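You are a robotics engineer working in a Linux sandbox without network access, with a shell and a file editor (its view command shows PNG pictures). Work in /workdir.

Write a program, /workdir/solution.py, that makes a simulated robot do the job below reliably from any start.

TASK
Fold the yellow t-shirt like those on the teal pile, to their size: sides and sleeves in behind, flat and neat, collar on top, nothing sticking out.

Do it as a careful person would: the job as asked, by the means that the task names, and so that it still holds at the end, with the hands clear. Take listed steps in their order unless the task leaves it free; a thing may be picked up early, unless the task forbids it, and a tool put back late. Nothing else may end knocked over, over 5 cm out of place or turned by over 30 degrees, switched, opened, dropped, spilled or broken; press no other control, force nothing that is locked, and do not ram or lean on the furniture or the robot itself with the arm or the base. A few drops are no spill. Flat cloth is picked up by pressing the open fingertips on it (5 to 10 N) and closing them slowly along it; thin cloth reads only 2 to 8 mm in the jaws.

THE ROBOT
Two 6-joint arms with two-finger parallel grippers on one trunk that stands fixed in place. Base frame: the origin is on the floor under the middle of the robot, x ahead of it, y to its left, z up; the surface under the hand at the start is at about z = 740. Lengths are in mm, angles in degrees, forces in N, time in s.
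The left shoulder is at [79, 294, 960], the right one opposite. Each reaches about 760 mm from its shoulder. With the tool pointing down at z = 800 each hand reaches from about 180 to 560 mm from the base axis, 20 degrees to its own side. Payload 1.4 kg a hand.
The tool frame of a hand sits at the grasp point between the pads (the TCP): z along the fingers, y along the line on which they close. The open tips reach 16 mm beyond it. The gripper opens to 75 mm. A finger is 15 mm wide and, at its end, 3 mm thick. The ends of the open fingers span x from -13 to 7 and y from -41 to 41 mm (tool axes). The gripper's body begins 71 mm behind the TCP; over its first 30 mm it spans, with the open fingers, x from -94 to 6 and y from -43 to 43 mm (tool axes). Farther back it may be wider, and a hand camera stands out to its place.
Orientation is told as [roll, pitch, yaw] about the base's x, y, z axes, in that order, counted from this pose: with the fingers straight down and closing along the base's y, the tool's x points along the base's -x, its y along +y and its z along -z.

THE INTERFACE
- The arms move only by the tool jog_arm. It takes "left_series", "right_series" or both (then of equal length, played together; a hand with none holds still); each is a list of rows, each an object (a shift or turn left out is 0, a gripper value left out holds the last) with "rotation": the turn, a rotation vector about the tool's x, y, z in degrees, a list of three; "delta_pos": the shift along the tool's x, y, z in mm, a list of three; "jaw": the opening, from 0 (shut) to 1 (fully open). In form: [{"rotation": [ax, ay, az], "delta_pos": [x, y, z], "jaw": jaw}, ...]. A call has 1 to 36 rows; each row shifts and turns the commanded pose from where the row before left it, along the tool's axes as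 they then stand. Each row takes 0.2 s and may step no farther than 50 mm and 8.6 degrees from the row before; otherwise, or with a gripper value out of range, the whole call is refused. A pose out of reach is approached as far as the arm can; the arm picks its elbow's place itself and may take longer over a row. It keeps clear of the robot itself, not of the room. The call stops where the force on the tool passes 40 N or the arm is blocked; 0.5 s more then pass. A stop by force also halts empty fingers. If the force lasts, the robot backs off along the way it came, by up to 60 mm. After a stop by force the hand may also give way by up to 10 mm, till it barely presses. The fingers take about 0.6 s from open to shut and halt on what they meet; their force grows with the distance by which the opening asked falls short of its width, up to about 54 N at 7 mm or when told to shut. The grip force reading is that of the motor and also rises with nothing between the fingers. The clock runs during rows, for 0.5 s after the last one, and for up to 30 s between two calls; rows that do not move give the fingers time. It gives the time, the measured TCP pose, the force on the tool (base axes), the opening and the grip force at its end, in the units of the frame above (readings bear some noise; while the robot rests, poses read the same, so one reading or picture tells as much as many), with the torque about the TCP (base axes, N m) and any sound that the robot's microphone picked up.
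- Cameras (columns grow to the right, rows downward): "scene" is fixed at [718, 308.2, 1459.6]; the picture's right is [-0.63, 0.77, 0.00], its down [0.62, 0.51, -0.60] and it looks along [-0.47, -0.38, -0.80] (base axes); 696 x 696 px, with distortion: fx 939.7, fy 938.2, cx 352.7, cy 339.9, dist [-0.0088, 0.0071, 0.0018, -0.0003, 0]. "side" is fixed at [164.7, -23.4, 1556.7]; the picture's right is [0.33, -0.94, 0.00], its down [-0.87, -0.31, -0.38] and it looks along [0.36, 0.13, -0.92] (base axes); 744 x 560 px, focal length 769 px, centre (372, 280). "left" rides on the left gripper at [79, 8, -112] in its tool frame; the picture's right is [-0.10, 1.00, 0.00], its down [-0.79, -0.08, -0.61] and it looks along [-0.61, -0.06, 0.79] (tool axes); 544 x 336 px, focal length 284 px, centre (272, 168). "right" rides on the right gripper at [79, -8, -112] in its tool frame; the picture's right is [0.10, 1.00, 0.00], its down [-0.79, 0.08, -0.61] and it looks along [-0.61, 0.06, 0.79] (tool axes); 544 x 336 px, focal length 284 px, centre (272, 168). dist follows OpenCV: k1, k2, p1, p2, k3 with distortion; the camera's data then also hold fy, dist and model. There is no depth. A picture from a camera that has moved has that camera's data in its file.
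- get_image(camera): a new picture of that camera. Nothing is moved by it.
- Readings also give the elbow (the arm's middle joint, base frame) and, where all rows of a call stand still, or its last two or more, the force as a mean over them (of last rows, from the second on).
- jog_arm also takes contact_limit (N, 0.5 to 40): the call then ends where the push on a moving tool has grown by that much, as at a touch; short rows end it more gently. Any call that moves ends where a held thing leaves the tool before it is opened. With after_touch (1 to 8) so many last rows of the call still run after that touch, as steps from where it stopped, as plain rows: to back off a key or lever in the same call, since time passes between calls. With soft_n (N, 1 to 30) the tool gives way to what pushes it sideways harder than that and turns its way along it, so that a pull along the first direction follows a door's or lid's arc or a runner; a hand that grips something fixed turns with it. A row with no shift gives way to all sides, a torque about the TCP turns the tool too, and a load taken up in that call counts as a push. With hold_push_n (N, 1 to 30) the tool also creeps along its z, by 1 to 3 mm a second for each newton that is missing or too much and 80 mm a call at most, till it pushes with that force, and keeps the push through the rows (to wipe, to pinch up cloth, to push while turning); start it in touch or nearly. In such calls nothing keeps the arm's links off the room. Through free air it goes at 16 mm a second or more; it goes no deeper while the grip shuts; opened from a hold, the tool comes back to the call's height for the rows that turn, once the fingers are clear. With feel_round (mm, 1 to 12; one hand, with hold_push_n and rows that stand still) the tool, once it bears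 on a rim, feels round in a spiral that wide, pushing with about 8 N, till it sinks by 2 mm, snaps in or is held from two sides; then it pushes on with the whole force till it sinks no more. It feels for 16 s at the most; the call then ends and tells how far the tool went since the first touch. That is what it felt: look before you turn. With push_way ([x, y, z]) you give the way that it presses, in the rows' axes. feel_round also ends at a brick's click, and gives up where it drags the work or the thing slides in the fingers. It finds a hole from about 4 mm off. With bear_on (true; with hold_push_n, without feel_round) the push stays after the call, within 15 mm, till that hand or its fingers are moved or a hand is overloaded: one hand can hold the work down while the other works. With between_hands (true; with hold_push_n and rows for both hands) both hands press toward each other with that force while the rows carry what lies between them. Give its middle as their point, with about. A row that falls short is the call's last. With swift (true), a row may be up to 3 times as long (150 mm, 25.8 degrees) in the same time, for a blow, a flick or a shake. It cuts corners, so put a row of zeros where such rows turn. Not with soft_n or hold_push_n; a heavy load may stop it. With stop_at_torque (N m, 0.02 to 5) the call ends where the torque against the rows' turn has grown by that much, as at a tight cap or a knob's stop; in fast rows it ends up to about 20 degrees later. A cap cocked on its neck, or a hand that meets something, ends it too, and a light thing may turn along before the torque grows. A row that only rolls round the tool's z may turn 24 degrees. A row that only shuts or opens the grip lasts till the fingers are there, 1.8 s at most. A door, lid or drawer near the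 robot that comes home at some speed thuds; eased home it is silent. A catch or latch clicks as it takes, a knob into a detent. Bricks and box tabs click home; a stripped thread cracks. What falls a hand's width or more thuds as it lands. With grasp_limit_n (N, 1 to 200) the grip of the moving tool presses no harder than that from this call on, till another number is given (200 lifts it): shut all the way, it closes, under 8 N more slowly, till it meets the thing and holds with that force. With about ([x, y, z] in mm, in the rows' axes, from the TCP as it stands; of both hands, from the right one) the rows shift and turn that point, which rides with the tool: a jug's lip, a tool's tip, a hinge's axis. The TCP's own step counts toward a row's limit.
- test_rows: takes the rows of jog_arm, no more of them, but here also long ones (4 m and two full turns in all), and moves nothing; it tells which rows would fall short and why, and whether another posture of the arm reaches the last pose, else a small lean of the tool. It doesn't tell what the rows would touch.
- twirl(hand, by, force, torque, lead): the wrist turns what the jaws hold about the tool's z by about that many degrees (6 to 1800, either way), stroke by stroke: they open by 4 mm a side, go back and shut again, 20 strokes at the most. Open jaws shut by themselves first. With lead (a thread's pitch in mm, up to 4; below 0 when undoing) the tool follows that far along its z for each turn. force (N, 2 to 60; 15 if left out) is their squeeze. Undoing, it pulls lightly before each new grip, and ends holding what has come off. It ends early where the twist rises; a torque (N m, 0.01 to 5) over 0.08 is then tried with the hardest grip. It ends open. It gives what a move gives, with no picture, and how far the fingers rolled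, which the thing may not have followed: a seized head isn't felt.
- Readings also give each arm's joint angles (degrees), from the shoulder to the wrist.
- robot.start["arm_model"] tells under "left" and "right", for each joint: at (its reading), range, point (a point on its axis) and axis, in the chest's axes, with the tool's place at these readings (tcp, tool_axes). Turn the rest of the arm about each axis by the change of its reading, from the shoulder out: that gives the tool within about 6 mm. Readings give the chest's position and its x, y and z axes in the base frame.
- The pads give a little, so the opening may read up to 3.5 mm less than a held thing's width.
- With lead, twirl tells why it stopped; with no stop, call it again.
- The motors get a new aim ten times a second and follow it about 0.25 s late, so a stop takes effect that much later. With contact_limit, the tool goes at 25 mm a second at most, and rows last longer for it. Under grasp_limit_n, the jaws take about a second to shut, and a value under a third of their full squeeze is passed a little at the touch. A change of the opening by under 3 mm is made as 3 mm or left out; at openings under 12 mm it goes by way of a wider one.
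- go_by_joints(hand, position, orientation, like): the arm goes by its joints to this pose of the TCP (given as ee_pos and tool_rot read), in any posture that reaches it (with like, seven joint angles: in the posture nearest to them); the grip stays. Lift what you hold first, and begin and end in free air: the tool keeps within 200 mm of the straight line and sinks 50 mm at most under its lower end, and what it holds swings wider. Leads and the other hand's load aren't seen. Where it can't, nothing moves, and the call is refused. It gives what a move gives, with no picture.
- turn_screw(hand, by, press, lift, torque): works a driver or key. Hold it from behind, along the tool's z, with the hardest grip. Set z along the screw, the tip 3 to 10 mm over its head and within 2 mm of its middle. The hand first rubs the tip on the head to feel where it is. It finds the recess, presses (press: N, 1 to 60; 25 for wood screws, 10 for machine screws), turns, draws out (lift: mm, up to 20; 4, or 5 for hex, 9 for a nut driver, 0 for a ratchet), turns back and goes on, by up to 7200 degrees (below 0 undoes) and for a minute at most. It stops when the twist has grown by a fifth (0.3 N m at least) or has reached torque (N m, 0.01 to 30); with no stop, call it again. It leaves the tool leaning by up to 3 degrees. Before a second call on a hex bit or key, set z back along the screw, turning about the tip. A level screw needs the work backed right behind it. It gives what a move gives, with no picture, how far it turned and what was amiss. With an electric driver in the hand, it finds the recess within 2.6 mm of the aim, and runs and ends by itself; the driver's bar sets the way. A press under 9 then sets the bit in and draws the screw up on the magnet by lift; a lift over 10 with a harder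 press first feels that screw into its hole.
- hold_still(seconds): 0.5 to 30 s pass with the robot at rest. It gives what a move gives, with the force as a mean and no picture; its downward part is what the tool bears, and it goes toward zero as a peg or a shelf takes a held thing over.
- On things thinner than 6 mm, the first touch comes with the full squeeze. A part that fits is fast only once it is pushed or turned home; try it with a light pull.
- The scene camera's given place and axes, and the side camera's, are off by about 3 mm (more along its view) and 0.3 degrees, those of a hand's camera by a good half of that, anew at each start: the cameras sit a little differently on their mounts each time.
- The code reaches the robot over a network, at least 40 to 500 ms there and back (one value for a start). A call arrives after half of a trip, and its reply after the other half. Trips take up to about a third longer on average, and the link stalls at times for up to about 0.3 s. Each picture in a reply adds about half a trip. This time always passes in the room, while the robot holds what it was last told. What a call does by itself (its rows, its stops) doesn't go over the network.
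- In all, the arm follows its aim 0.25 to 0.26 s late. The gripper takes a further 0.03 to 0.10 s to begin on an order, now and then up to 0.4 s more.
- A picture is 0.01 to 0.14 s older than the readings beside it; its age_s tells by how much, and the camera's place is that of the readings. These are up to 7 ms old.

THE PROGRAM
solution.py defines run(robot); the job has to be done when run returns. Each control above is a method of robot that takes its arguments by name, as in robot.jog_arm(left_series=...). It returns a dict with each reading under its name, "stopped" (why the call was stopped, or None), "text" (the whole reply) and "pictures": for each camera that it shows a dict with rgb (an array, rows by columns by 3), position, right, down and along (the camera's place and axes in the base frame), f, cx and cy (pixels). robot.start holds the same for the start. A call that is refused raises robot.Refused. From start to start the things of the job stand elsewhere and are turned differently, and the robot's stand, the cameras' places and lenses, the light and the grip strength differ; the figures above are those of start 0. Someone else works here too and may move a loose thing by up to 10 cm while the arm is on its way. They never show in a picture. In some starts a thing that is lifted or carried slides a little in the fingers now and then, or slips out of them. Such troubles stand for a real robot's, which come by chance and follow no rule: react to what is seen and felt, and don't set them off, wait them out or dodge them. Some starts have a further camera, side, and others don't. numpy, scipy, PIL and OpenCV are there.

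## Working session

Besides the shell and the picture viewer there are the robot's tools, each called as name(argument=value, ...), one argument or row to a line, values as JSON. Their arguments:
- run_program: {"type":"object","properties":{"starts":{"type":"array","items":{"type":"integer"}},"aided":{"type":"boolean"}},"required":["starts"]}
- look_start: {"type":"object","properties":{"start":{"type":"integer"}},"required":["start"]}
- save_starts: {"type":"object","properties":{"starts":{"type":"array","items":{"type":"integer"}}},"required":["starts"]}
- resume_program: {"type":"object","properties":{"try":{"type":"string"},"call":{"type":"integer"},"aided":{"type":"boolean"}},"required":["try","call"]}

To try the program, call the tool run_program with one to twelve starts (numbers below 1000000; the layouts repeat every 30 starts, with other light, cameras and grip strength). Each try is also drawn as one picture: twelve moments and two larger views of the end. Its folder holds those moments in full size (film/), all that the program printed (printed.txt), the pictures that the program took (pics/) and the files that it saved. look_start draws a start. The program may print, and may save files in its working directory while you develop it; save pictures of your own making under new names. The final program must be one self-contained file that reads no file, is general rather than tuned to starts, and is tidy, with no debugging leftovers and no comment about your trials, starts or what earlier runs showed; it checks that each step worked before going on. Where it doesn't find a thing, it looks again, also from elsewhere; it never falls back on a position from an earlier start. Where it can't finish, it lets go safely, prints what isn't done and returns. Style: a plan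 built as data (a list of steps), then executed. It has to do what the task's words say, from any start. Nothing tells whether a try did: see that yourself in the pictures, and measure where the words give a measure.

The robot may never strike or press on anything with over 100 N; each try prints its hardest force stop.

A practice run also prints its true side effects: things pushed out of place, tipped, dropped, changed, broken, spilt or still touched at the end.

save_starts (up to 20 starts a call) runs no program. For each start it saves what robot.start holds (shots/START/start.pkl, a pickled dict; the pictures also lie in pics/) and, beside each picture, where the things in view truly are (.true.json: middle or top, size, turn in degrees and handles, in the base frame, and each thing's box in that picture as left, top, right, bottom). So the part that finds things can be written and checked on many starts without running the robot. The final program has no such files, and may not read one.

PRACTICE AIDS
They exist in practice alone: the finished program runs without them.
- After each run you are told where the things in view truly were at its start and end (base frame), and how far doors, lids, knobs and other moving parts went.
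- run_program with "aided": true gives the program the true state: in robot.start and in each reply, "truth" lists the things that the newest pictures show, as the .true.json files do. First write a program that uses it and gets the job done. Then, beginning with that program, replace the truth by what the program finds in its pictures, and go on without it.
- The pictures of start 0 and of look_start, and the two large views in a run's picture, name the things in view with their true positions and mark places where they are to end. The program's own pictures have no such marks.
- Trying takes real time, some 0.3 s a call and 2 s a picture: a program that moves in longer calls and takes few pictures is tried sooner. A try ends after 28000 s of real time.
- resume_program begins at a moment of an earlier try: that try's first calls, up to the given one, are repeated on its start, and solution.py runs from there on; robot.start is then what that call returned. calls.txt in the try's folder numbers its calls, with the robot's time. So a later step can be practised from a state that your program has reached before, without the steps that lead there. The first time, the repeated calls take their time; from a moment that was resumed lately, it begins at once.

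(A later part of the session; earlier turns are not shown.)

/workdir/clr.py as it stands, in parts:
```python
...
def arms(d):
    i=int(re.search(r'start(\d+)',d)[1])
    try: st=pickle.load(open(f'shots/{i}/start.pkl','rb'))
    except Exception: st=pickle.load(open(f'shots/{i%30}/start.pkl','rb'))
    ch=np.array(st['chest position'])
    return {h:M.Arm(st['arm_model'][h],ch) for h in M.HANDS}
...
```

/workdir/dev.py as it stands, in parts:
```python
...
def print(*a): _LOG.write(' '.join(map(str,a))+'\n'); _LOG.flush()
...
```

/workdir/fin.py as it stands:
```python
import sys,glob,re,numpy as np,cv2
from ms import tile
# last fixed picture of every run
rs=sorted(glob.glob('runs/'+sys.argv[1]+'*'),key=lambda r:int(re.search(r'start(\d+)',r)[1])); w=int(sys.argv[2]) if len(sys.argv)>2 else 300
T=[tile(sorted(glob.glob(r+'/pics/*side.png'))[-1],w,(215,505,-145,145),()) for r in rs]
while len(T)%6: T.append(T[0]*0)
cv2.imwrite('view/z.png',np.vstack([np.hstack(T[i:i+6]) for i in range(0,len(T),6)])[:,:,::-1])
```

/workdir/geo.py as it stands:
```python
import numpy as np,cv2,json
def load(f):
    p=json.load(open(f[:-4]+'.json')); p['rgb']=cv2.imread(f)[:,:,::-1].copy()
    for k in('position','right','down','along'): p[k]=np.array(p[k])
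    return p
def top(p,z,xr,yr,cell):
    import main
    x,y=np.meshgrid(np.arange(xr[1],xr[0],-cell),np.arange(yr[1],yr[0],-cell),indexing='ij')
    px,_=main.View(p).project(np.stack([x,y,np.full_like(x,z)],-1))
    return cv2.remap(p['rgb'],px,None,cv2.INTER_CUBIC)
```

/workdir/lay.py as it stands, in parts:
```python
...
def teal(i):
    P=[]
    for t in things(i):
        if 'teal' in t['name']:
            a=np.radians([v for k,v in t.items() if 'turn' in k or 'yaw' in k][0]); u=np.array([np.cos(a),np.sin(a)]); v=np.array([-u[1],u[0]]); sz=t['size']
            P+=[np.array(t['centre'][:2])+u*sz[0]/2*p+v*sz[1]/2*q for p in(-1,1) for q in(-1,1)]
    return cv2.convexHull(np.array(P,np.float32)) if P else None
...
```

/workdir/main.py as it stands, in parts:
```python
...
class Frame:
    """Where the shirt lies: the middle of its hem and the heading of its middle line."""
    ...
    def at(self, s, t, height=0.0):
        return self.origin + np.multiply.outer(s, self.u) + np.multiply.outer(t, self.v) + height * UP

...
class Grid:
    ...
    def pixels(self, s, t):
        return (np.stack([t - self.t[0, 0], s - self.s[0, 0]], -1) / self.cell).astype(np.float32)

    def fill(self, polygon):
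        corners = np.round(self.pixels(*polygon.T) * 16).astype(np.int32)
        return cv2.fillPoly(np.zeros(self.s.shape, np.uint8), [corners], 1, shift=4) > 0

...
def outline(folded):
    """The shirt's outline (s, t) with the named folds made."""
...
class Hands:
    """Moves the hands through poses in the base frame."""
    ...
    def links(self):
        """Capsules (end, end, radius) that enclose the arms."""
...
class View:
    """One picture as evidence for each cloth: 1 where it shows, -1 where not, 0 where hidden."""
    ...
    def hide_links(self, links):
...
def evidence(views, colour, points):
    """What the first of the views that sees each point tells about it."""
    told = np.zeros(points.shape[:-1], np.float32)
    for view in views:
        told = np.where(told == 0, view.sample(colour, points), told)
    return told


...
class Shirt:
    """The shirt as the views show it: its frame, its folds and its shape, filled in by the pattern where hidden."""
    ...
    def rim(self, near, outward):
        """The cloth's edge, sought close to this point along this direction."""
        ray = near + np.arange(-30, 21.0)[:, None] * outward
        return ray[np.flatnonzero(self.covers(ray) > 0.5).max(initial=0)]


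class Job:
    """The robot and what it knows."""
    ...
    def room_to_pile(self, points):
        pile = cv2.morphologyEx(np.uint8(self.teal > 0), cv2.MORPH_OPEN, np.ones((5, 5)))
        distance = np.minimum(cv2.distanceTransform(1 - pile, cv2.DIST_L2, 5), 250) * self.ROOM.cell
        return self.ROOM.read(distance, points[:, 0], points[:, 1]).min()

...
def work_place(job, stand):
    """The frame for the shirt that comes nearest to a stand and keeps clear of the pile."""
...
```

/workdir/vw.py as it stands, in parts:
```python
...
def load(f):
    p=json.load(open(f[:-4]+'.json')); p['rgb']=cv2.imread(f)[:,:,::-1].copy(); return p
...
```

View /workdir/view/z.png

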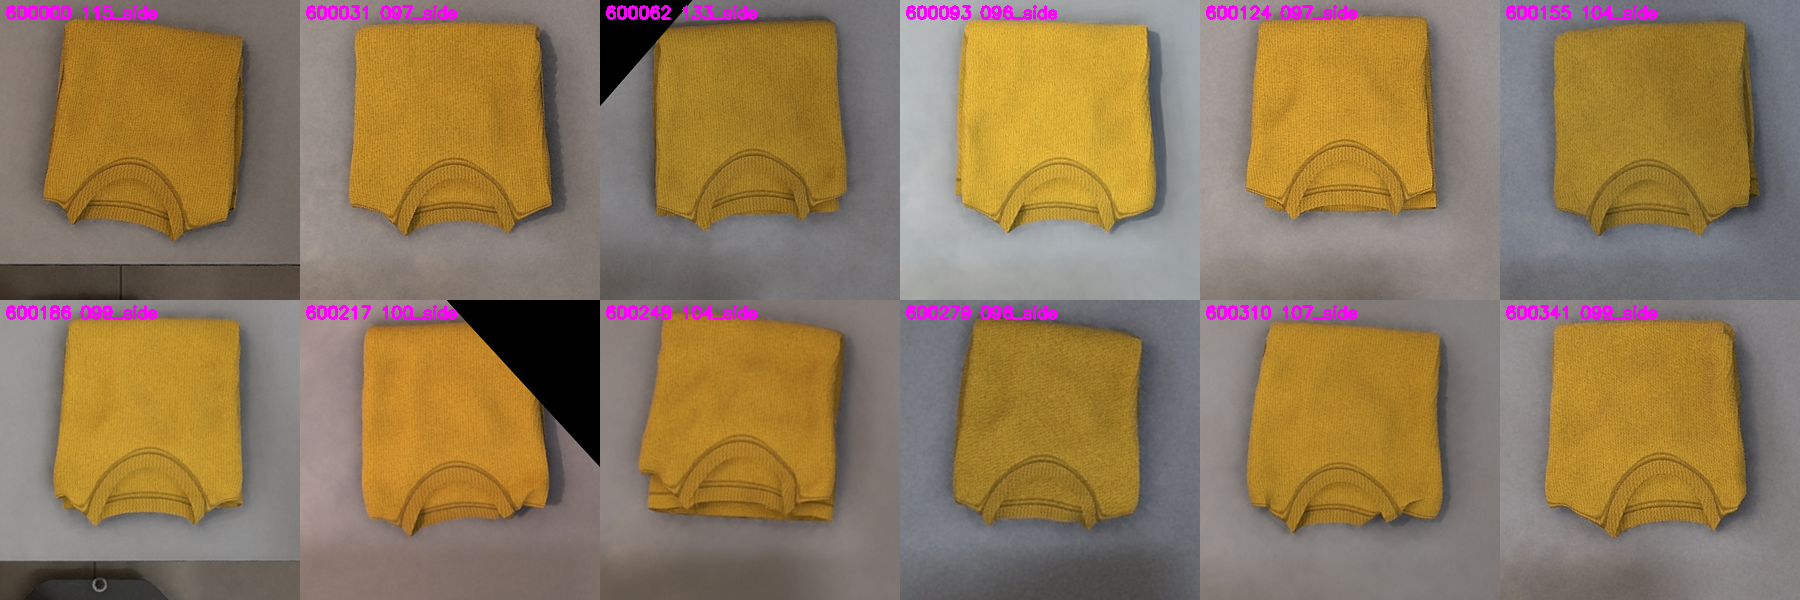

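run_program(
  starts=[600372,600403,600434,600465,600496,600527,600558,600589,600620,600651,600682,600713],
)

```text
start 600372: the program ran to its end; ended at 165 s after 83 calls; force stops 0; side effects: none; picture: runs/032_start600372/film.png
truly, at the start (base frame, mm): yellow t-shirt middle [458.0, 43.0, 742.0], its own corners (two of the hem, then the upper outer ends) [[253.0, -108.0, 742.0], [252.0, 193.0, 742.0], [558.0, 274.0, 743.0], [560.0, -187.0, 743.0]], the middle of its top edge [638.0, 44.0, 742.0], 100% lying open; folded teal t-shirt middle [454.0, -393.0, 770.0], turned -81.0 degrees; folded teal t-shirt middle [459.0, -384.0, 750.0], turned -83.0 degrees
truly, at the end (base frame, mm): yellow t-shirt middle [392.0, -4.0, 751.0], its own corners (two of the hem, then the upper outer ends) [[300.0, -38.0, 754.0], [298.0, 30.0, 750.0], [367.0, -43.0, 750.0], [363.0, 30.0, 754.0]], the middle of its top edge [301.0, -14.0, 747.0], 29% lying open; glazed lid middle [414.0, 545.0, 758.0], turned 0.0 degrees; folded teal t-shirt middle [454.0, -393.0, 770.0], turned -81.0 degrees; folded teal t-shirt middle [459.0, -384.0, 750.0], turned -83.0 degrees
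The shirt is folded to about 195 x 188 mm.

start 600403: the program ran to its end; ended at 143 s after 79 calls; force stops 0; side effects: none; picture: runs/032_start600403/film.png
truly, at the start (base frame, mm): yellow t-shirt middle [494.0, 53.0, 742.0], its own corners (two of the hem, then the upper outer ends) [[296.0, -107.0, 742.0], [282.0, 194.0, 742.0], [584.0, 288.0, 743.0], [605.0, -172.0, 743.0]], the middle of its top edge [674.0, 61.0, 742.0], 100% lying open; folded teal t-shirt middle [359.0, -417.0, 770.0], turned -93.0 degrees; folded teal t-shirt middle [365.0, -412.0, 750.0], turned -95.0 degrees; glazed lid middle [414.0, 545.0, 758.0], turned 0.0 degrees
truly, at the end (base frame, mm): yellow t-shirt middle [391.0, 5.0, 751.0], its own corners (two of the hem, then the upper outer ends) [[300.0, -29.0, 750.0], [305.0, 41.0, 749.0], [360.0, -27.0, 751.0], [351.0, 34.0, 753.0]], the middle of its top edge [297.0, 10.0, 748.0], 29% lying open; folded teal t-shirt middle [359.0, -417.0, 770.0], turned -93.0 degrees; folded teal t-shirt middle [365.0, -412.0, 750.0], turned -95.0 degrees; glazed lid middle [414.0, 545.0, 758.0], turned 0.0 degrees; short divider middle [414.0, 725.0, 770.0], turned 0.0 degrees; divider rack middle [414.0, 725.0, 753.0], turned -90.0 degrees; short divider middle [414.0, 757.0, 770.0], turned 0.0 degrees
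The shirt is folded to about 195 x 181 mm.

start 600434: the program ran to its end; ended at 155 s after 91 calls; force stops 0; side effects: none; picture: runs/032_start600434/film.png
truly, at the start (base frame, mm): yellow t-shirt middle [430.0, 53.0, 742.0], its own corners (two of the hem, then the upper outer ends) [[211.0, -78.0, 742.0], [240.0, 222.0, 742.0], [552.0, 272.0, 743.0], [508.0, -186.0, 743.0]], the middle of its top edge [609.0, 36.0, 742.0], 100% lying open; folded teal t-shirt middle [324.0, -381.0, 770.0], turned -103.0 degrees; folded teal t-shirt middle [329.0, -377.0, 750.0], turned -105.0 degrees
truly, at the end (base frame, mm): yellow t-shirt middle [382.0, 1.0, 750.0], its own corners (two of the hem, then the upper outer ends) [[298.0, -26.0, 751.0], [312.0, 49.0, 750.0], [331.0, -16.0, 746.0], [349.0, 33.0, 752.0]], the middle of its top edge [286.0, -13.0, 745.0], 30% lying open; folded teal t-shirt middle [324.0, -381.0, 770.0], turned -103.0 degrees; folded teal t-shirt middle [329.0, -377.0, 750.0], turned -105.0 degrees; glazed lid middle [364.0, 545.0, 758.0], turned 0.0 degrees; short divider middle [364.0, 725.0, 770.0], turned 0.0 degrees; divider rack middle [364.0, 725.0, 753.0], turned -90.0 degrees; short divider middle [364.0, 757.0, 770.0], turned 0.0 degrees
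The shirt is folded to about 201 x 196 mm.

start 600465: the program ran to its end; ended at 131 s after 79 calls; force stops 0; side effects: none; picture: runs/032_start600465/film.png
truly, at the start (base frame, mm): yellow t-shirt middle [457.0, 123.0, 742.0], its own corners (two of the hem, then the upper outer ends) [[230.0, 7.0, 742.0], [278.0, 305.0, 742.0], [593.0, 335.0, 743.0], [520.0, -120.0, 743.0]], the middle of its top edge [634.0, 95.0, 742.0], 100% lying open; folded teal t-shirt middle [413.0, -344.0, 770.0], turned -94.0 degrees; folded teal t-shirt middle [419.0, -339.0, 750.0], turned -97.0 degrees
truly, at the end (base frame, mm): yellow t-shirt middle [396.0, -11.0, 751.0], its own corners (two of the hem, then the upper outer ends) [[315.0, -47.0, 754.0], [319.0, 22.0, 749.0], [379.0, -41.0, 748.0], [356.0, 24.0, 755.0]], the middle of its top edge [296.0, -7.0, 742.0], 29% lying open; folded teal t-shirt middle [413.0, -344.0, 770.0], turned -94.0 degrees; glazed lid middle [414.0, 595.0, 758.0], turned 0.0 degrees; folded teal t-shirt middle [419.0, -339.0, 750.0], turned -97.0 degrees
The shirt is folded to about 203 x 186 mm.

start 600496: the program ran to its end; ended at 202 s after 123 calls; force stops 0; side effects: none; picture: runs/032_start600496/film.png
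truly, at the start (base frame, mm): yellow t-shirt middle [525.0, 110.0, 742.0], its own corners (two of the hem, then the upper outer ends) [[329.0, -52.0, 742.0], [311.0, 249.0, 742.0], [612.0, 346.0, 743.0], [639.0, -113.0, 743.0]], the middle of its top edge [705.0, 121.0, 742.0], 100% lying open; folded teal t-shirt middle [537.0, -263.0, 770.0], turned -93.0 degrees; folded teal t-shirt middle [542.0, -258.0, 750.0], turned -95.0 degrees
truly, at the end (base frame, mm): yellow t-shirt middle [396.0, -5.0, 751.0], its own corners (two of the hem, then the upper outer ends) [[300.0, -41.0, 753.0], [292.0, 39.0, 757.0], [416.0, -30.0, 749.0], [365.0, 36.0, 757.0]], the middle of its top edge [306.0, -9.0, 746.0], 27% lying open; glazed lid middle [464.0, 645.0, 758.0], turned 0.0 degrees; folded teal t-shirt middle [537.0, -228.0, 770.0], turned -91.0 degrees; folded teal t-shirt middle [543.0, -225.0, 750.0], turned -94.0 degrees
Could not fold the right side in: the shirt is not where it was seen
The shirt is folded to about 191 x 183 mm.

start 600527: the program ran to its end; ended at 176 s after 88 calls; force stops 0; side effects: none; picture: runs/032_start600527/film.png
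truly, at the start (base frame, mm): yellow t-shirt middle [505.0, 2.0, 742.0], its own corners (two of the hem, then the upper outer ends) [[335.0, -188.0, 742.0], [273.0, 107.0, 742.0], [556.0, 248.0, 743.0], [651.0, -202.0, 743.0]], the middle of its top edge [681.0, 39.0, 742.0], 100% lying open; folded teal t-shirt middle [395.0, -398.0, 770.0], turned -92.0 degrees; folded teal t-shirt middle [401.0, -393.0, 750.0], turned -95.0 degrees
truly, at the end (base frame, mm): yellow t-shirt middle [393.0, -4.0, 751.0], its own corners (two of the hem, then the upper outer ends) [[299.0, -26.0, 757.0], [307.0, 31.0, 755.0], [366.0, -47.0, 751.0], [366.0, 48.0, 756.0]], the middle of its top edge [300.0, 3.0, 750.0], 27% lying open; folded teal t-shirt middle [395.0, -398.0, 770.0], turned -92.0 degrees; glazed lid middle [414.0, 495.0, 758.0], turned 0.0 degrees; folded teal t-shirt middle [401.0, -393.0, 750.0], turned -95.0 degrees
The shirt is folded to about 192 x 176 mm.

start 600558: the program ran to its end; ended at 137 s after 79 calls; force stops 0; side effects: none; picture: runs/032_start600558/film.png
truly, at the start (base frame, mm): yellow t-shirt middle [466.0, -55.0, 742.0], its own corners (two of the hem, then the upper outer ends) [[280.0, -229.0, 742.0], [244.0, 70.0, 742.0], [539.0, 185.0, 743.0], [593.0, -272.0, 743.0]], the middle of its top edge [645.0, -34.0, 742.0], 100% lying open; folded teal t-shirt middle [428.0, -516.0, 770.0], turned -89.0 degrees; folded teal t-shirt middle [434.0, -511.0, 750.0], turned -92.0 degrees
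truly, at the end (base frame, mm): yellow t-shirt middle [393.0, 1.0, 750.0], its own corners (two of the hem, then the upper outer ends) [[308.0, -42.0, 750.0], [309.0, 29.0, 749.0], [364.0, -27.0, 745.0], [365.0, 57.0, 757.0]], the middle of its top edge [295.0, -2.0, 746.0], 30% lying open; folded teal t-shirt middle [428.0, -516.0, 770.0], turned -89.0 degrees; folded teal t-shirt middle [434.0, -511.0, 750.0], turned -92.0 degrees
The shirt is folded to about 200 x 189 mm.

start 600589: the program ran to its end; ended at 157 s after 87 calls; force stops 0; side effects: none; picture: runs/032_start600589/film.png
truly, at the start (base frame, mm): yellow t-shirt middle [415.0, 134.0, 742.0], its own corners (two of the hem, then the upper outer ends) [[258.0, -65.0, 742.0], [178.0, 225.0, 742.0], [452.0, 383.0, 743.0], [574.0, -61.0, 743.0]], the middle of its top edge [589.0, 182.0, 742.0], 100% lying open; folded teal t-shirt middle [314.0, -244.0, 770.0], turned -96.0 degrees; folded teal t-shirt middle [320.0, -239.0, 750.0], turned -98.0 degrees
truly, at the end (base frame, mm): yellow t-shirt middle [396.0, -4.0, 751.0], its own corners (two of the hem, then the upper outer ends) [[305.0, -37.0, 756.0], [308.0, 29.0, 752.0], [371.0, -42.0, 750.0], [377.0, 35.0, 756.0]], the middle of its top edge [303.0, -11.0, 750.0], 27% lying open; glazed lid middle [364.0, 645.0, 758.0], turned 0.0 degrees; folded teal t-shirt middle [314.0, -244.0, 770.0], turned -96.0 degrees; folded teal t-shirt middle [320.0, -239.0, 750.0], turned -98.0 degrees
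The shirt is folded to about 192 x 175 mm.

start 600620: the program ran to its end; ended at 133 s after 79 calls; force stops 0; side effects: none; picture: runs/032_start600620/film.png
truly, at the start (base frame, mm): yellow t-shirt middle [419.0, -42.0, 742.0], its own corners (two of the hem, then the upper outer ends) [[192.0, -156.0, 742.0], [242.0, 141.0, 742.0], [557.0, 168.0, 743.0], [480.0, -286.0, 743.0]], the middle of its top edge [596.0, -72.0, 742.0], 100% lying open; folded teal t-shirt middle [307.0, -435.0, 770.0], turned -91.0 degrees; folded teal t-shirt middle [313.0, -430.0, 750.0], turned -93.0 degrees; glazed lid middle [364.0, 445.0, 758.0], turned 0.0 degrees
truly, at the end (base frame, mm): yellow t-shirt middle [396.0, -2.0, 751.0], its own corners (two of the hem, then the upper outer ends) [[314.0, -25.0, 755.0], [316.0, 39.0, 749.0], [367.0, -37.0, 749.0], [359.0, 39.0, 755.0]], the middle of its top edge [299.0, -1.0, 744.0], 28% lying open; folded teal t-shirt middle [307.0, -435.0, 770.0], turned -91.0 degrees; folded teal t-shirt middle [313.0, -430.0, 750.0], turned -93.0 degrees; glazed lid middle [364.0, 445.0, 758.0], turned 0.0 degrees
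The shirt is folded to about 196 x 182 mm.

start 600651: the program ran to its end; ended at 147 s after 79 calls; force stops 0; side effects: none; picture: runs/032_start600651/film.png
truly, at the start (base frame, mm): yellow t-shirt middle [463.0, -10.0, 742.0], its own corners (two of the hem, then the upper outer ends) [[296.0, -202.0, 742.0], [229.0, 92.0, 742.0], [510.0, 237.0, 743.0], [612.0, -212.0, 743.0]], the middle of its top edge [638.0, 30.0, 742.0], 100% lying open; folded teal t-shirt middle [433.0, -443.0, 770.0], turned -102.0 degrees; folded teal t-shirt middle [437.0, -440.0, 750.0], turned -105.0 degrees
truly, at the end (base frame, mm): yellow t-shirt middle [393.0, -1.0, 751.0], its own corners (two of the hem, then the upper outer ends) [[304.0, -37.0, 750.0], [306.0, 42.0, 749.0], [377.0, -23.0, 745.0], [357.0, 33.0, 753.0]], the middle of its top edge [296.0, -4.0, 748.0], 30% lying open; folded teal t-shirt middle [433.0, -443.0, 770.0], turned -102.0 degrees; glazed lid middle [414.0, 495.0, 758.0], turned 0.0 degrees; folded teal t-shirt middle [437.0, -440.0, 750.0], turned -105.0 degrees
The shirt is folded to about 197 x 189 mm.

start 600682: the program ran to its end; ended at 158 s after 95 calls; force stops 0; side effects: none; picture: runs/032_start600682/film.png
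truly, at the start (base frame, mm): yellow t-shirt middle [510.0, 91.0, 742.0], its own corners (two of the hem, then the upper outer ends) [[332.0, -91.0, 742.0], [283.0, 206.0, 742.0], [572.0, 334.0, 743.0], [647.0, -120.0, 743.0]], the middle of its top edge [687.0, 120.0, 742.0], 100% lying open; folded teal t-shirt middle [412.0, -283.0, 770.0], turned -84.0 degrees; folded teal t-shirt middle [418.0, -275.0, 750.0], turned -87.0 degrees
truly, at the end (base frame, mm): yellow t-shirt middle [390.0, 2.0, 751.0], its own corners (two of the hem, then the upper outer ends) [[311.0, -33.0, 752.0], [317.0, 43.0, 750.0], [349.0, -22.0, 747.0], [348.0, 33.0, 752.0]], the middle of its top edge [295.0, 2.0, 747.0], 29% lying open; folded teal t-shirt middle [412.0, -283.0, 770.0], turned -84.0 degrees; glazed lid middle [464.0, 595.0, 758.0], turned 0.0 degrees; folded teal t-shirt middle [418.0, -275.0, 750.0], turned -87.0 degrees
The shirt is folded to about 198 x 190 mm.

start 600713: the program ran to its end; ended at 182 s after 99 calls; force stops 0; side effects: none; picture: runs/032_start600713/film.png
truly, at the start (base frame, mm): yellow t-shirt middle [454.0, -43.0, 742.0], its own corners (two of the hem, then the upper outer ends) [[248.0, -192.0, 742.0], [250.0, 109.0, 742.0], [556.0, 186.0, 743.0], [553.0, -274.0, 743.0]], the middle of its top edge [634.0, -44.0, 742.0], 100% lying open; folded teal t-shirt middle [365.0, -473.0, 770.0], turned -104.0 degrees; folded teal t-shirt middle [369.0, -470.0, 750.0], turned -106.0 degrees
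truly, at the end (base frame, mm): yellow t-shirt middle [388.0, 0.0, 751.0], its own corners (two of the hem, then the upper outer ends) [[308.0, -31.0, 755.0], [323.0, 47.0, 748.0], [351.0, -24.0, 745.0], [342.0, 23.0, 755.0]], the middle of its top edge [291.0, -24.0, 747.0], 31% lying open; folded teal t-shirt middle [365.0, -473.0, 770.0], turned -104.0 degrees; folded teal t-shirt middle [369.0, -470.0, 750.0], turned -106.0 degrees; glazed lid middle [414.0, 445.0, 758.0], turned 0.0 degrees; divider rack middle [414.0, 625.0, 753.0], turned -90.0 degrees
The shirt is folded to about 203 x 201 mm.
```

```bash
cd /workdir && python3 fin.py 032 300; cat runs/032_start600496/calls.txt | cut -c1-160 | head -70; ls runs/032_start600496/pics | head -100
```

```text
1 2.8 s jog_arm
2 2.9 s get_image
3 3.0 s get_image
4 7.2 s jog_arm
5 7.2 s get_image
6 8.7 s jog_arm
7 12.3 s jog_arm
8 13.9 s jog_arm
9 16.9 s jog_arm
10 17.0 s get_image
11 17.2 s get_image
12 21.1 s jog_arm
13 22.4 s jog_arm
14 22.5 s get_image
15 22.7 s get_image
16 22.8 s get_image
17 24.0 s jog_arm
18 25.0 s jog_arm
19 25.1 s get_image
20 26.1 s jog_arm
21 30.1 s jog_arm
22 30.2 s get_image
23 30.3 s get_image
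24 34.3 s jog_arm
25 34.3 s get_image
26 38.0 s jog_arm
27 43.5 s jog_arm
28 43.6 s get_image
29 45.1 s jog_arm
30 49.1 s jog_arm
31 50.7 s jog_arm
32 54.3 s jog_arm
33 54.4 s get_image
34 54.5 s get_image
35 57.8 s jog_arm
36 59.3 s jog_arm
37 59.4 s get_image
38 59.5 s get_image
39 59.7 s get_image
40 60.7 s jog_arm
41 61.8 s jog_arm
42 61.9 s get_image
43 62.0 s get_image
44 63.1 s jog_arm
45 64.1 s jog_arm
46 64.2 s get_image
47 64.3 s get_image
48 68.6 s jog_arm
49 69.6 s jog_arm
50 70.6 s jog_arm
51 71.6 s jog_arm
52 71.7 s get_image
53 71.8 s get_image
54 72.9 s jog_arm
55 73.9 s jog_arm
56 74.0 s get_image
57 82.8 s jog_arm
58 83.8 s jog_arm
59 87.8 s jog_arm
60 88.8 s jog_arm
61 90.2 s jog_arm
62 94.4 s jog_arm
63 94.5 s get_image
64 94.6 s get_image
65 99.2 s jog_arm
66 99.3 s get_image
67 100.8 s jog_arm
68 105.0 s jog_arm
69 106.6 s jog_arm
70 109.6 s jog_arm
000_left.json
000_left.png
000_right.json
000_right.png
000_scene.json
000_scene.png
000_side.json
000_side.png
002_side.json
002_side.png
003_scene.json
003_scene.png
005_side.json
005_side.png
012_side.json
012_side.png
013_scene.json
013_scene.png
017_side.json
017_side.png
018_right.json
018_right.png
019_left.json
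019_left.png
022_right.json
022_right.png
026_side.json
026_side.png
027_scene.json
027_scene.png
029_left.json
029_left.png
034_side.json
034_side.png
041_side.json
041_side.png
042_scene.json
042_scene.png
045_side.json
045_side.png
046_right.json
046_right.png
048_left.json
048_left.png
051_right.json
051_right.png
052_left.json
052_left.png
055_right.json
055_right.png
056_left.json
056_left.png
062_side.json
062_side.png
063_left.json
063_left.png
067_left.json
067_left.png
077_side.json
077_side.png
078_scene.json
078_scene.png
080_side.json
080_side.png
087_side.json
087_side.png
088_scene.json
088_scene.png
091_side.json
091_side.png
092_left.json
092_left.png
093_right.json
093_right.png
097_left.json
097_left.png
098_right.json
098_right.png
107_side.json
107_side.png
108_scene.json
108_scene.png
111_side.json
111_side.png
112_left.json
112_left.png
113_right.json
113_right.png
117_left.json
117_left.png
118_right.json
118_right.png
126_side.json
126_side.png
127_scene.json
127_scene.png
129_side.json
129_side.png
135_side.json
135_side.png
```

View /workdir/view/z.png

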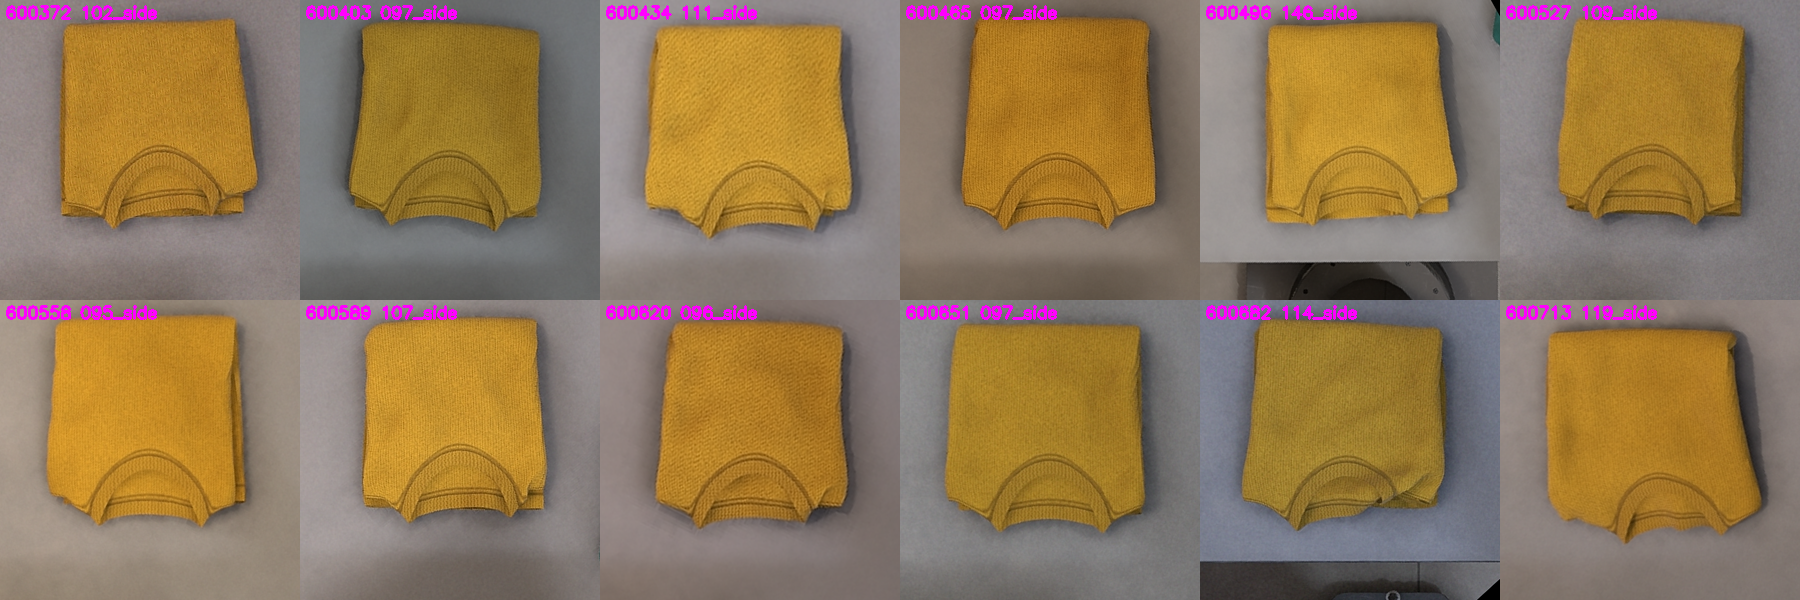

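View /workdir/runs/032_start600496/film.png

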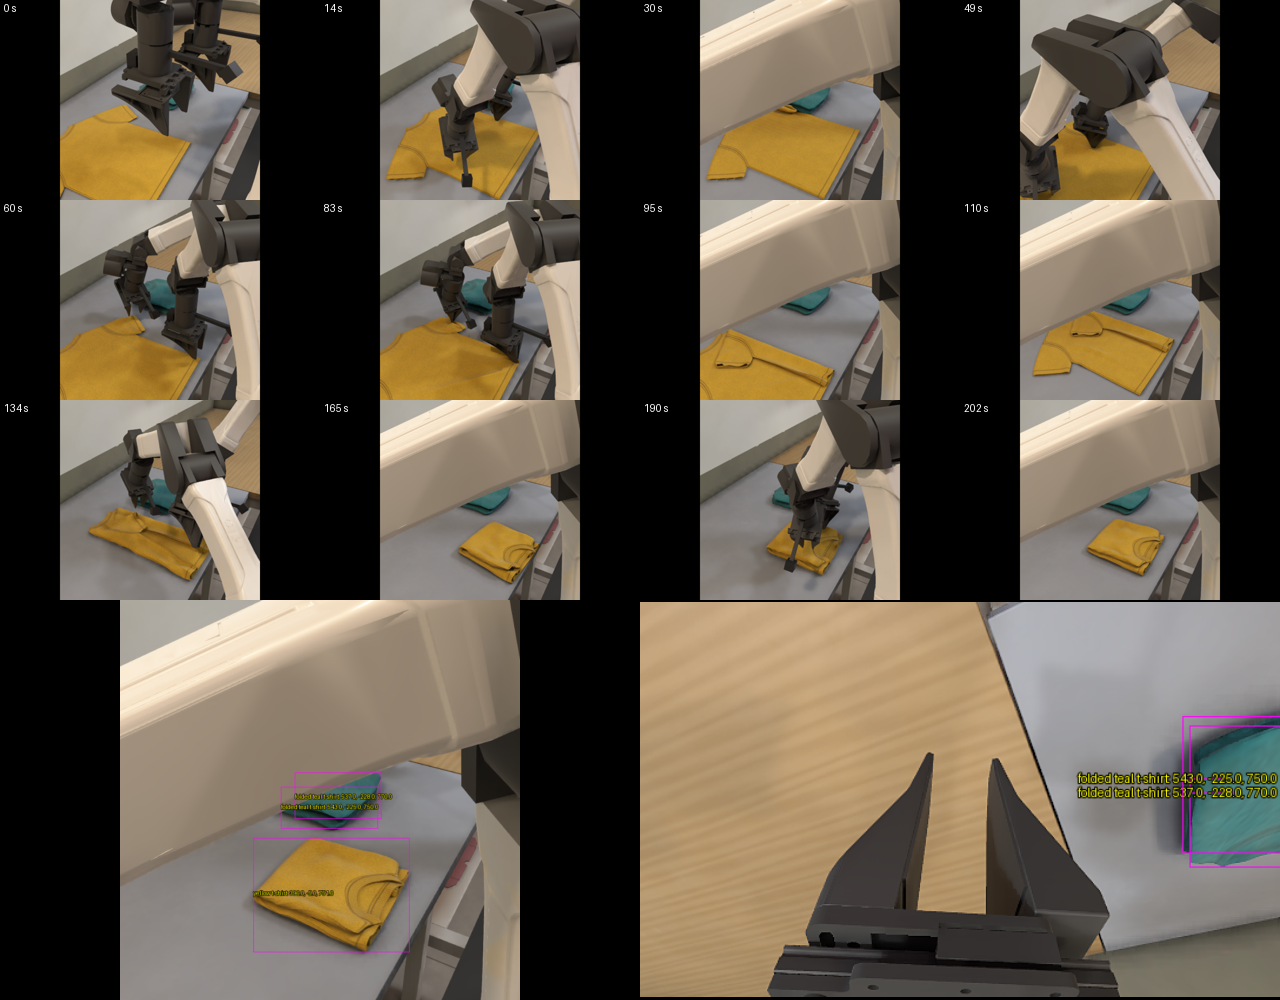

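```bash
cd /workdir && python3 -c "
import cv2,numpy as np
d='runs/032_start600496/pics/'
fs=['002_side','005_side','012_side','017_side','026_side','041_side','018_right','022_right','046_right']
T=[]
for f in fs:
    im=cv2.imread(d+f+'.png'); im=cv2.resize(im,(600,int(600*im.shape[0]/im.shape[1]))); c=np.zeros((460,600,3),np.uint8); c[:min(460,im.shape[0])]=im[:460]; cv2.putText(c,f,(5,20),0,0.7,(255,0,255),2); T.append(c)
cv2.imwrite('view/z.png',np.vstack([np.hstack(T[i:i+3]) for i in (0,3,6)]))
"
```

```text
(no output)
```

View /workdir/view/z.png

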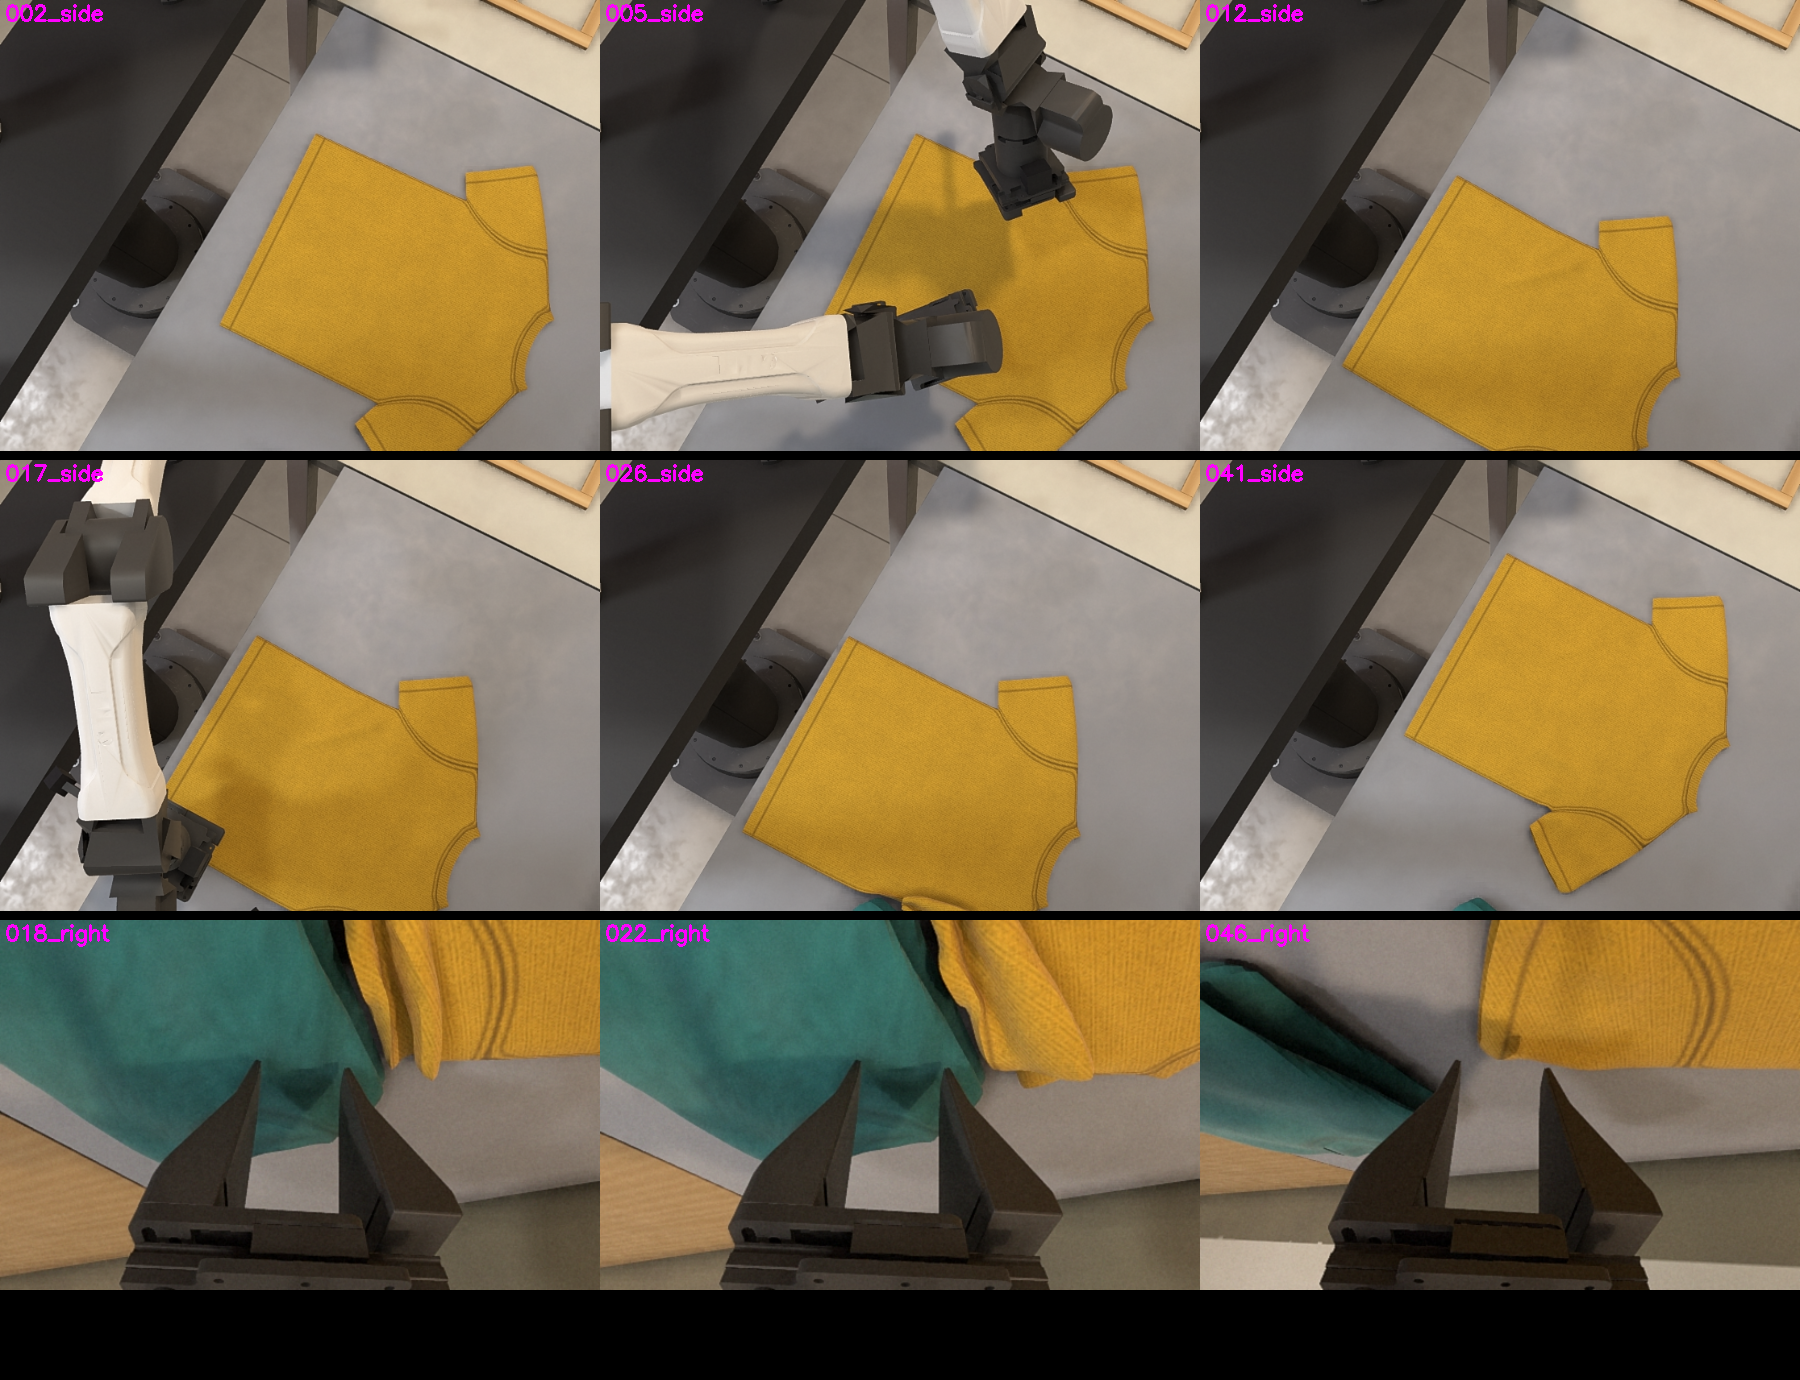

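```bash
cd /workdir && cat t4.py vw.py; ls shots | wc -l; cat shots/16/pics/*side*.true.json | head -60
```

```text
import pickle,glob,re,numpy as np,cv2,time,sys
import main as M
from geo import load
class R: Refused=Exception
T=[]
for d in sorted(glob.glob('runs/02[569]_*')):
    i=int(re.search(r'start(\d+)',d)[1])
    if any(t[0]==i for t in T): continue
    rb=R(); rb.start=pickle.load(open(f'shots/{i}/start.pkl','rb')); rec=pickle.load(open(d+'/rec.pkl','rb'))
    H=M.Hands(rb); H.reading=[x for x in rec if x[1]=='park'][0][2]
    f={n:sorted(glob.glob(d+f'/pics/*{n}.png'))[1] for n in('side','scene')}
    t0=time.process_time(); V=[M.View(load(f[n])).hide_links(H.links()) for n in f]; dt=time.process_time()-t0
    sh=M.Shirt(V); out=[]
    for v in V:
        s1=M.Shirt([v]); out.append('%s in %.2f seen %.2f'%(len(s1.folded),s1.in_view,s1.seen))
    J=M.Job.__new__(M.Job); J.shirt=sh; J.teal=M.evidence(V,'teal',M.Frame((0,0),0).at(J.ROOM.s,J.ROOM.t,25)); t0=time.process_time(); wp=M.work_place(J,'right'); dw=time.process_time()-t0
    print(i,sh.folded,'in %.2f like %.3f'%(sh.in_view,sh.likeness),out,'teal',int((J.teal>0).sum()*16/100),'place',wp.origin[1],'%.2f %.2f'%(dt,dw))
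    im=V[1].picture['rgb'].copy(); im[V[1].hidden>0]//=3; T.append((i,cv2.resize(im,(150,150))))
T=[t[1] for t in T]
while len(T)%11: T.append(T[0]*0)
cv2.imwrite('view/z.png',np.vstack([np.hstack(T[k:k+11]) for k in range(0,len(T),11)])[:,:,::-1])
import sys,json,glob,numpy as np,cv2,os
from geo import *
def load(f):
    p=json.load(open(f[:-4]+'.json')); p['rgb']=cv2.imread(f)[:,:,::-1].copy(); return p
def sheet(run,sel=None,out='view/sheet.png',cols=4,w=450,box=(120,780,-330,400),raw=('left','right')):
    ims=[]
    for f in sorted(glob.glob(run+'/pics/*.png')):
        n=os.path.basename(f)[:-4]
        if n.startswith('000') and not (sel and n in sel): continue
        if sel and not any(s in n for s in sel): continue
        p=load(f)
        if any(r in n for r in raw): im=p['rgb']
        else: im=top(p,745,box[:2],box[2:],max(box[3]-box[2],box[1]-box[0])/w)
        sc=w/max(im.shape[:2]); im=cv2.resize(im,None,fx=sc,fy=sc,interpolation=cv2.INTER_AREA)
        h=int(w*0.92); c=np.zeros((h,w,3),np.uint8); im=im[:h,:w]; c[:im.shape[0],:im.shape[1]]=im
        cv2.putText(c,n,(5,20),0,0.6,(255,0,255),2); ims.append(c)
    while len(ims)%cols: ims.append(np.zeros_like(ims[0]))
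    cv2.imwrite(out,np.vstack([np.hstack(ims[i:i+cols]) for i in range(0,len(ims),cols)])[:,:,::-1])
if __name__=='__main__':
    import argparse
    a=argparse.ArgumentParser(); a.add_argument('run'); a.add_argument('-s',nargs='*'); a.add_argument('-c',type=int,default=4); a.add_argument('-w',type=int,default=450); a.add_argument('-b',nargs=4,type=int,default=(120,780,-330,400)); a.add_argument('-r',nargs='*',default=('left','right')); a.add_argument('-o',default='view/sheet.png')
    a=a.parse_args(); sheet(a.run,a.s,a.o,a.c,a.w,a.b,a.r)
101
{"time_s": 0.0, "things": [{"name": "yellow t-shirt", "centre": [525.0, 110.0, 742.0], "corners": [[311.0, 249.0, 742.0], [329.0, -52.0, 742.0], [639.0, -113.0, 743.0], [612.0, 346.0, 743.0]], "top_z": 748.0, "own_corners": [[329.0, -52.0, 742.0], [311.0, 249.0, 742.0], [612.0, 346.0, 743.0], [639.0, -113.0, 743.0]], "lies_open": 1.0, "neck": [705.0, 121.0, 742.0], "box": [60, 48, 467, 478]}, {"name": "folded teal t-shirt", "centre": [537.0, -263.0, 770.0], "size": [180.0, 199.0, 20.0], "yaw": -93.0, "tilt": 0, "foot_top_z": [760.0, 781.0], "box": [306, 0, 481, 38]}, {"name": "folded teal t-shirt", "centre": [542.0, -258.0, 750.0], "size": [180.0, 199.0, 20.0], "yaw": -95.0, "tilt": 0, "foot_top_z": [737.0, 762.0], "box": [298, 0, 365, 48]}]}
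```

```bash
cd /workdir && cat > t5.py <<'E'
import pickle,glob,re,json,numpy as np,cv2,time,sys
import main as M
from vw import load
from multiprocessing import Pool
class R: Refused=Exception
rec0=pickle.load(open('runs/030_start0/rec.pkl','rb')); PARK=[x for x in rec0 if x[1]=='park'][0][2]
def pile(i):
    for f in sorted(glob.glob(f'shots/*/pics/*.true.json')):
        if int(f.split('/')[1])%30==i%30:
            t=[t for t in json.load(open(f))['things'] if 'teal' in t['name']]
            if t: return t
def one(d):
    i=int(re.search(r'start(\d+)',d)[1])
    rb=R(); rb.start=pickle.load(open(f'shots/{i%30}/start.pkl','rb'))
    H=M.Hands(rb); H.reading=PARK
    f={n:sorted(glob.glob(d+f'/pics/*{n}.png'))[1] for n in('side','scene')}
    V=[M.View(load(f[n])).hide_links(H.links()) for n in f]
    sh=M.Shirt(V); J=M.Job.__new__(M.Job); J.shirt=sh; G=J.ROOM
    J.teal=M.evidence(V,'teal',M.Frame((0,0),0).at(G.s,G.t,25)); wp=M.work_place(J,'right')
    true=np.zeros(G.s.shape,bool)
    for t in pile(i):
        a=np.radians(t['yaw']); u=np.array([np.cos(a),np.sin(a)]); v=np.array([-u[1],u[0]]); c=np.array(t['centre'][:2])
        true|=G.fill(np.array([c+u*p*t['size'][0]/2+v*q*t['size'][1]/2 for p,q in((1,1),(1,-1),(-1,-1),(-1,1))]))
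    c=M.outline(()); rim=wp.at(*np.linspace(c,np.roll(c,1,0),12).reshape(-1,2).T)
    seen=J.teal.copy(); J.teal=true*1.0; room=J.room_to_pile(rim); J.teal=(seen>=0)*1.0; room_u=J.room_to_pile(rim)
    im=np.zeros(G.s.shape+(3,),np.uint8); im[seen<0]=110; im[seen>0]=(0,160,160); im[true&(seen==0)]=(160,0,0)
    cv2.polylines(im,[G.pixels(rim[:,0],rim[:,1]).astype(np.int32)],True,(255,220,0)); im=im[:170,25:-50][::-1,::-1].copy()
    cv2.putText(im,str(i),(3,14),0,0.5,(255,0,255),1)
    return i,'in %.2f teal %d place %d true room %.0f room to unknown %.0f'%(sh.in_view,(seen>0).sum()*16/100,wp.origin[1],room,room_u),im
if __name__=='__main__':
    ds=sorted([d for a in sys.argv[1:] for d in glob.glob('runs/'+a+'_*')],key=lambda d:int(re.search(r'start(\d+)',d)[1])%30)
    with Pool(4) as p: O=p.map(one,ds)
    for o in O: print(o[0],o[0]%30,o[1])
    T=[o[2] for o in O]
    while len(T)%6: T.append(T[0]*0)
    cv2.imwrite('view/z.png',np.vstack([np.hstack(T[k:k+6]) for k in range(0,len(T),6)])[:,:,::-1])
E
nproc; time python3 t5.py 030 031 032 029
```

```text
2
0 0 in 1.00 teal 173 place 48 true room 37 room to unknown 39
600000 0 in 1.00 teal 330 place 53 true room 42 room to unknown 40
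0 0 in 1.00 teal 173 place 48 true room 37 room to unknown 39
600031 1 in 1.00 teal 345 place 8 true room 144 room to unknown 95
600062 2 in 0.82 teal 346 place 8 true room 188 room to unknown 0
600093 3 in 1.00 teal 265 place 8 true room 81 room to unknown 38
3 3 in 1.00 teal 325 place 8 true room 81 room to unknown 27
4 4 in 0.94 teal 310 place 8 true room 83 room to unknown 0
600124 4 in 1.00 teal 168 place 8 true room 83 room to unknown 76
5 5 in 1.00 teal 376 place 8 true room 158 room to unknown 21
600155 5 in 1.00 teal 338 place 8 true room 158 room to unknown 124
5 5 in 1.00 teal 377 place 8 true room 158 room to unknown 21
6 6 in 1.00 teal 325 place 13 true room 16 room to unknown 38
600186 6 in 1.00 teal 62 place 18 true room 20 room to unknown 11
600217 7 in 1.00 teal 349 place 8 true room 35 room to unknown 34
600248 8 in 1.00 teal 318 place 8 true room 78 room to unknown 94
9 9 in 0.96 teal 13 place 8 true room 46 room to unknown 0
600279 9 in 1.00 teal 348 place 8 true room 46 room to unknown 50
600310 10 in 1.00 teal 282 place 8 true room 140 room to unknown 59
11 11 in 1.00 teal 159 place 8 true room 154 room to unknown 0
600341 11 in 1.00 teal 308 place 8 true room 154 room to unknown 176
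11 11 in 1.00 teal 159 place 8 true room 154 room to unknown 0
600372 12 in 1.00 teal 255 place 8 true room 58 room to unknown 76
600403 13 in 1.00 teal 274 place 8 true room 135 room to unknown 52
13 13 in 1.00 teal 155 place 8 true room 135 room to unknown 45
14 14 in 1.00 teal 347 place 8 true room 126 room to unknown 57
600434 14 in 1.00 teal 325 place 8 true room 126 room to unknown 134
600465 15 in 1.00 teal 159 place 8 true room 46 room to unknown 33
16 16 in 1.00 teal 105 place 108 true room 39 room to unknown 39
600496 16 in 0.98 teal 0 place 8 true room 0 room to unknown 0
16 16 in 1.00 teal 105 place 108 true room 39 room to unknown 39
600527 17 in 1.00 teal 265 place 8 true room 100 room to unknown 122
600558 18 in 1.00 teal 325 place 8 true room 201 room to unknown 0
600589 19 in 1.00 teal 316 place 43 true room 33 room to unknown 0
20 20 in 1.00 teal 356 place 8 true room 175 room to unknown 67
600620 20 in 1.00 teal 351 place 8 true room 175 room to unknown 178
20 20 in 1.00 teal 356 place 8 true room 175 room to unknown 67
21 21 in 0.89 teal 313 place 8 true room 147 room to unknown 0
600651 21 in 1.00 teal 386 place 8 true room 147 room to unknown 77
600682 22 in 1.00 teal 233 place 38 true room 13 room to unknown 39
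22 22 in 1.00 teal 278 place 38 true room 13 room to unknown 37
600713 23 in 0.98 teal 356 place 8 true room 195 room to unknown 0
24 24 in 1.00 teal 315 place 8 true room 100 room to unknown 0
25 25 in 1.00 teal 344 place 8 true room 132 room to unknown 109
25 25 in 1.00 teal 344 place 8 true room 132 room to unknown 109
26 26 in 1.00 teal 317 place 8 true room 66 room to unknown 78
29 29 in 1.00 teal 333 place 48 true room 8 room to unknown 36
29 29 in 1.00 teal 333 place 48 true room 8 room to unknown 36
real	0m17.057s
user	0m30.702s
sys	0m2.586s
```

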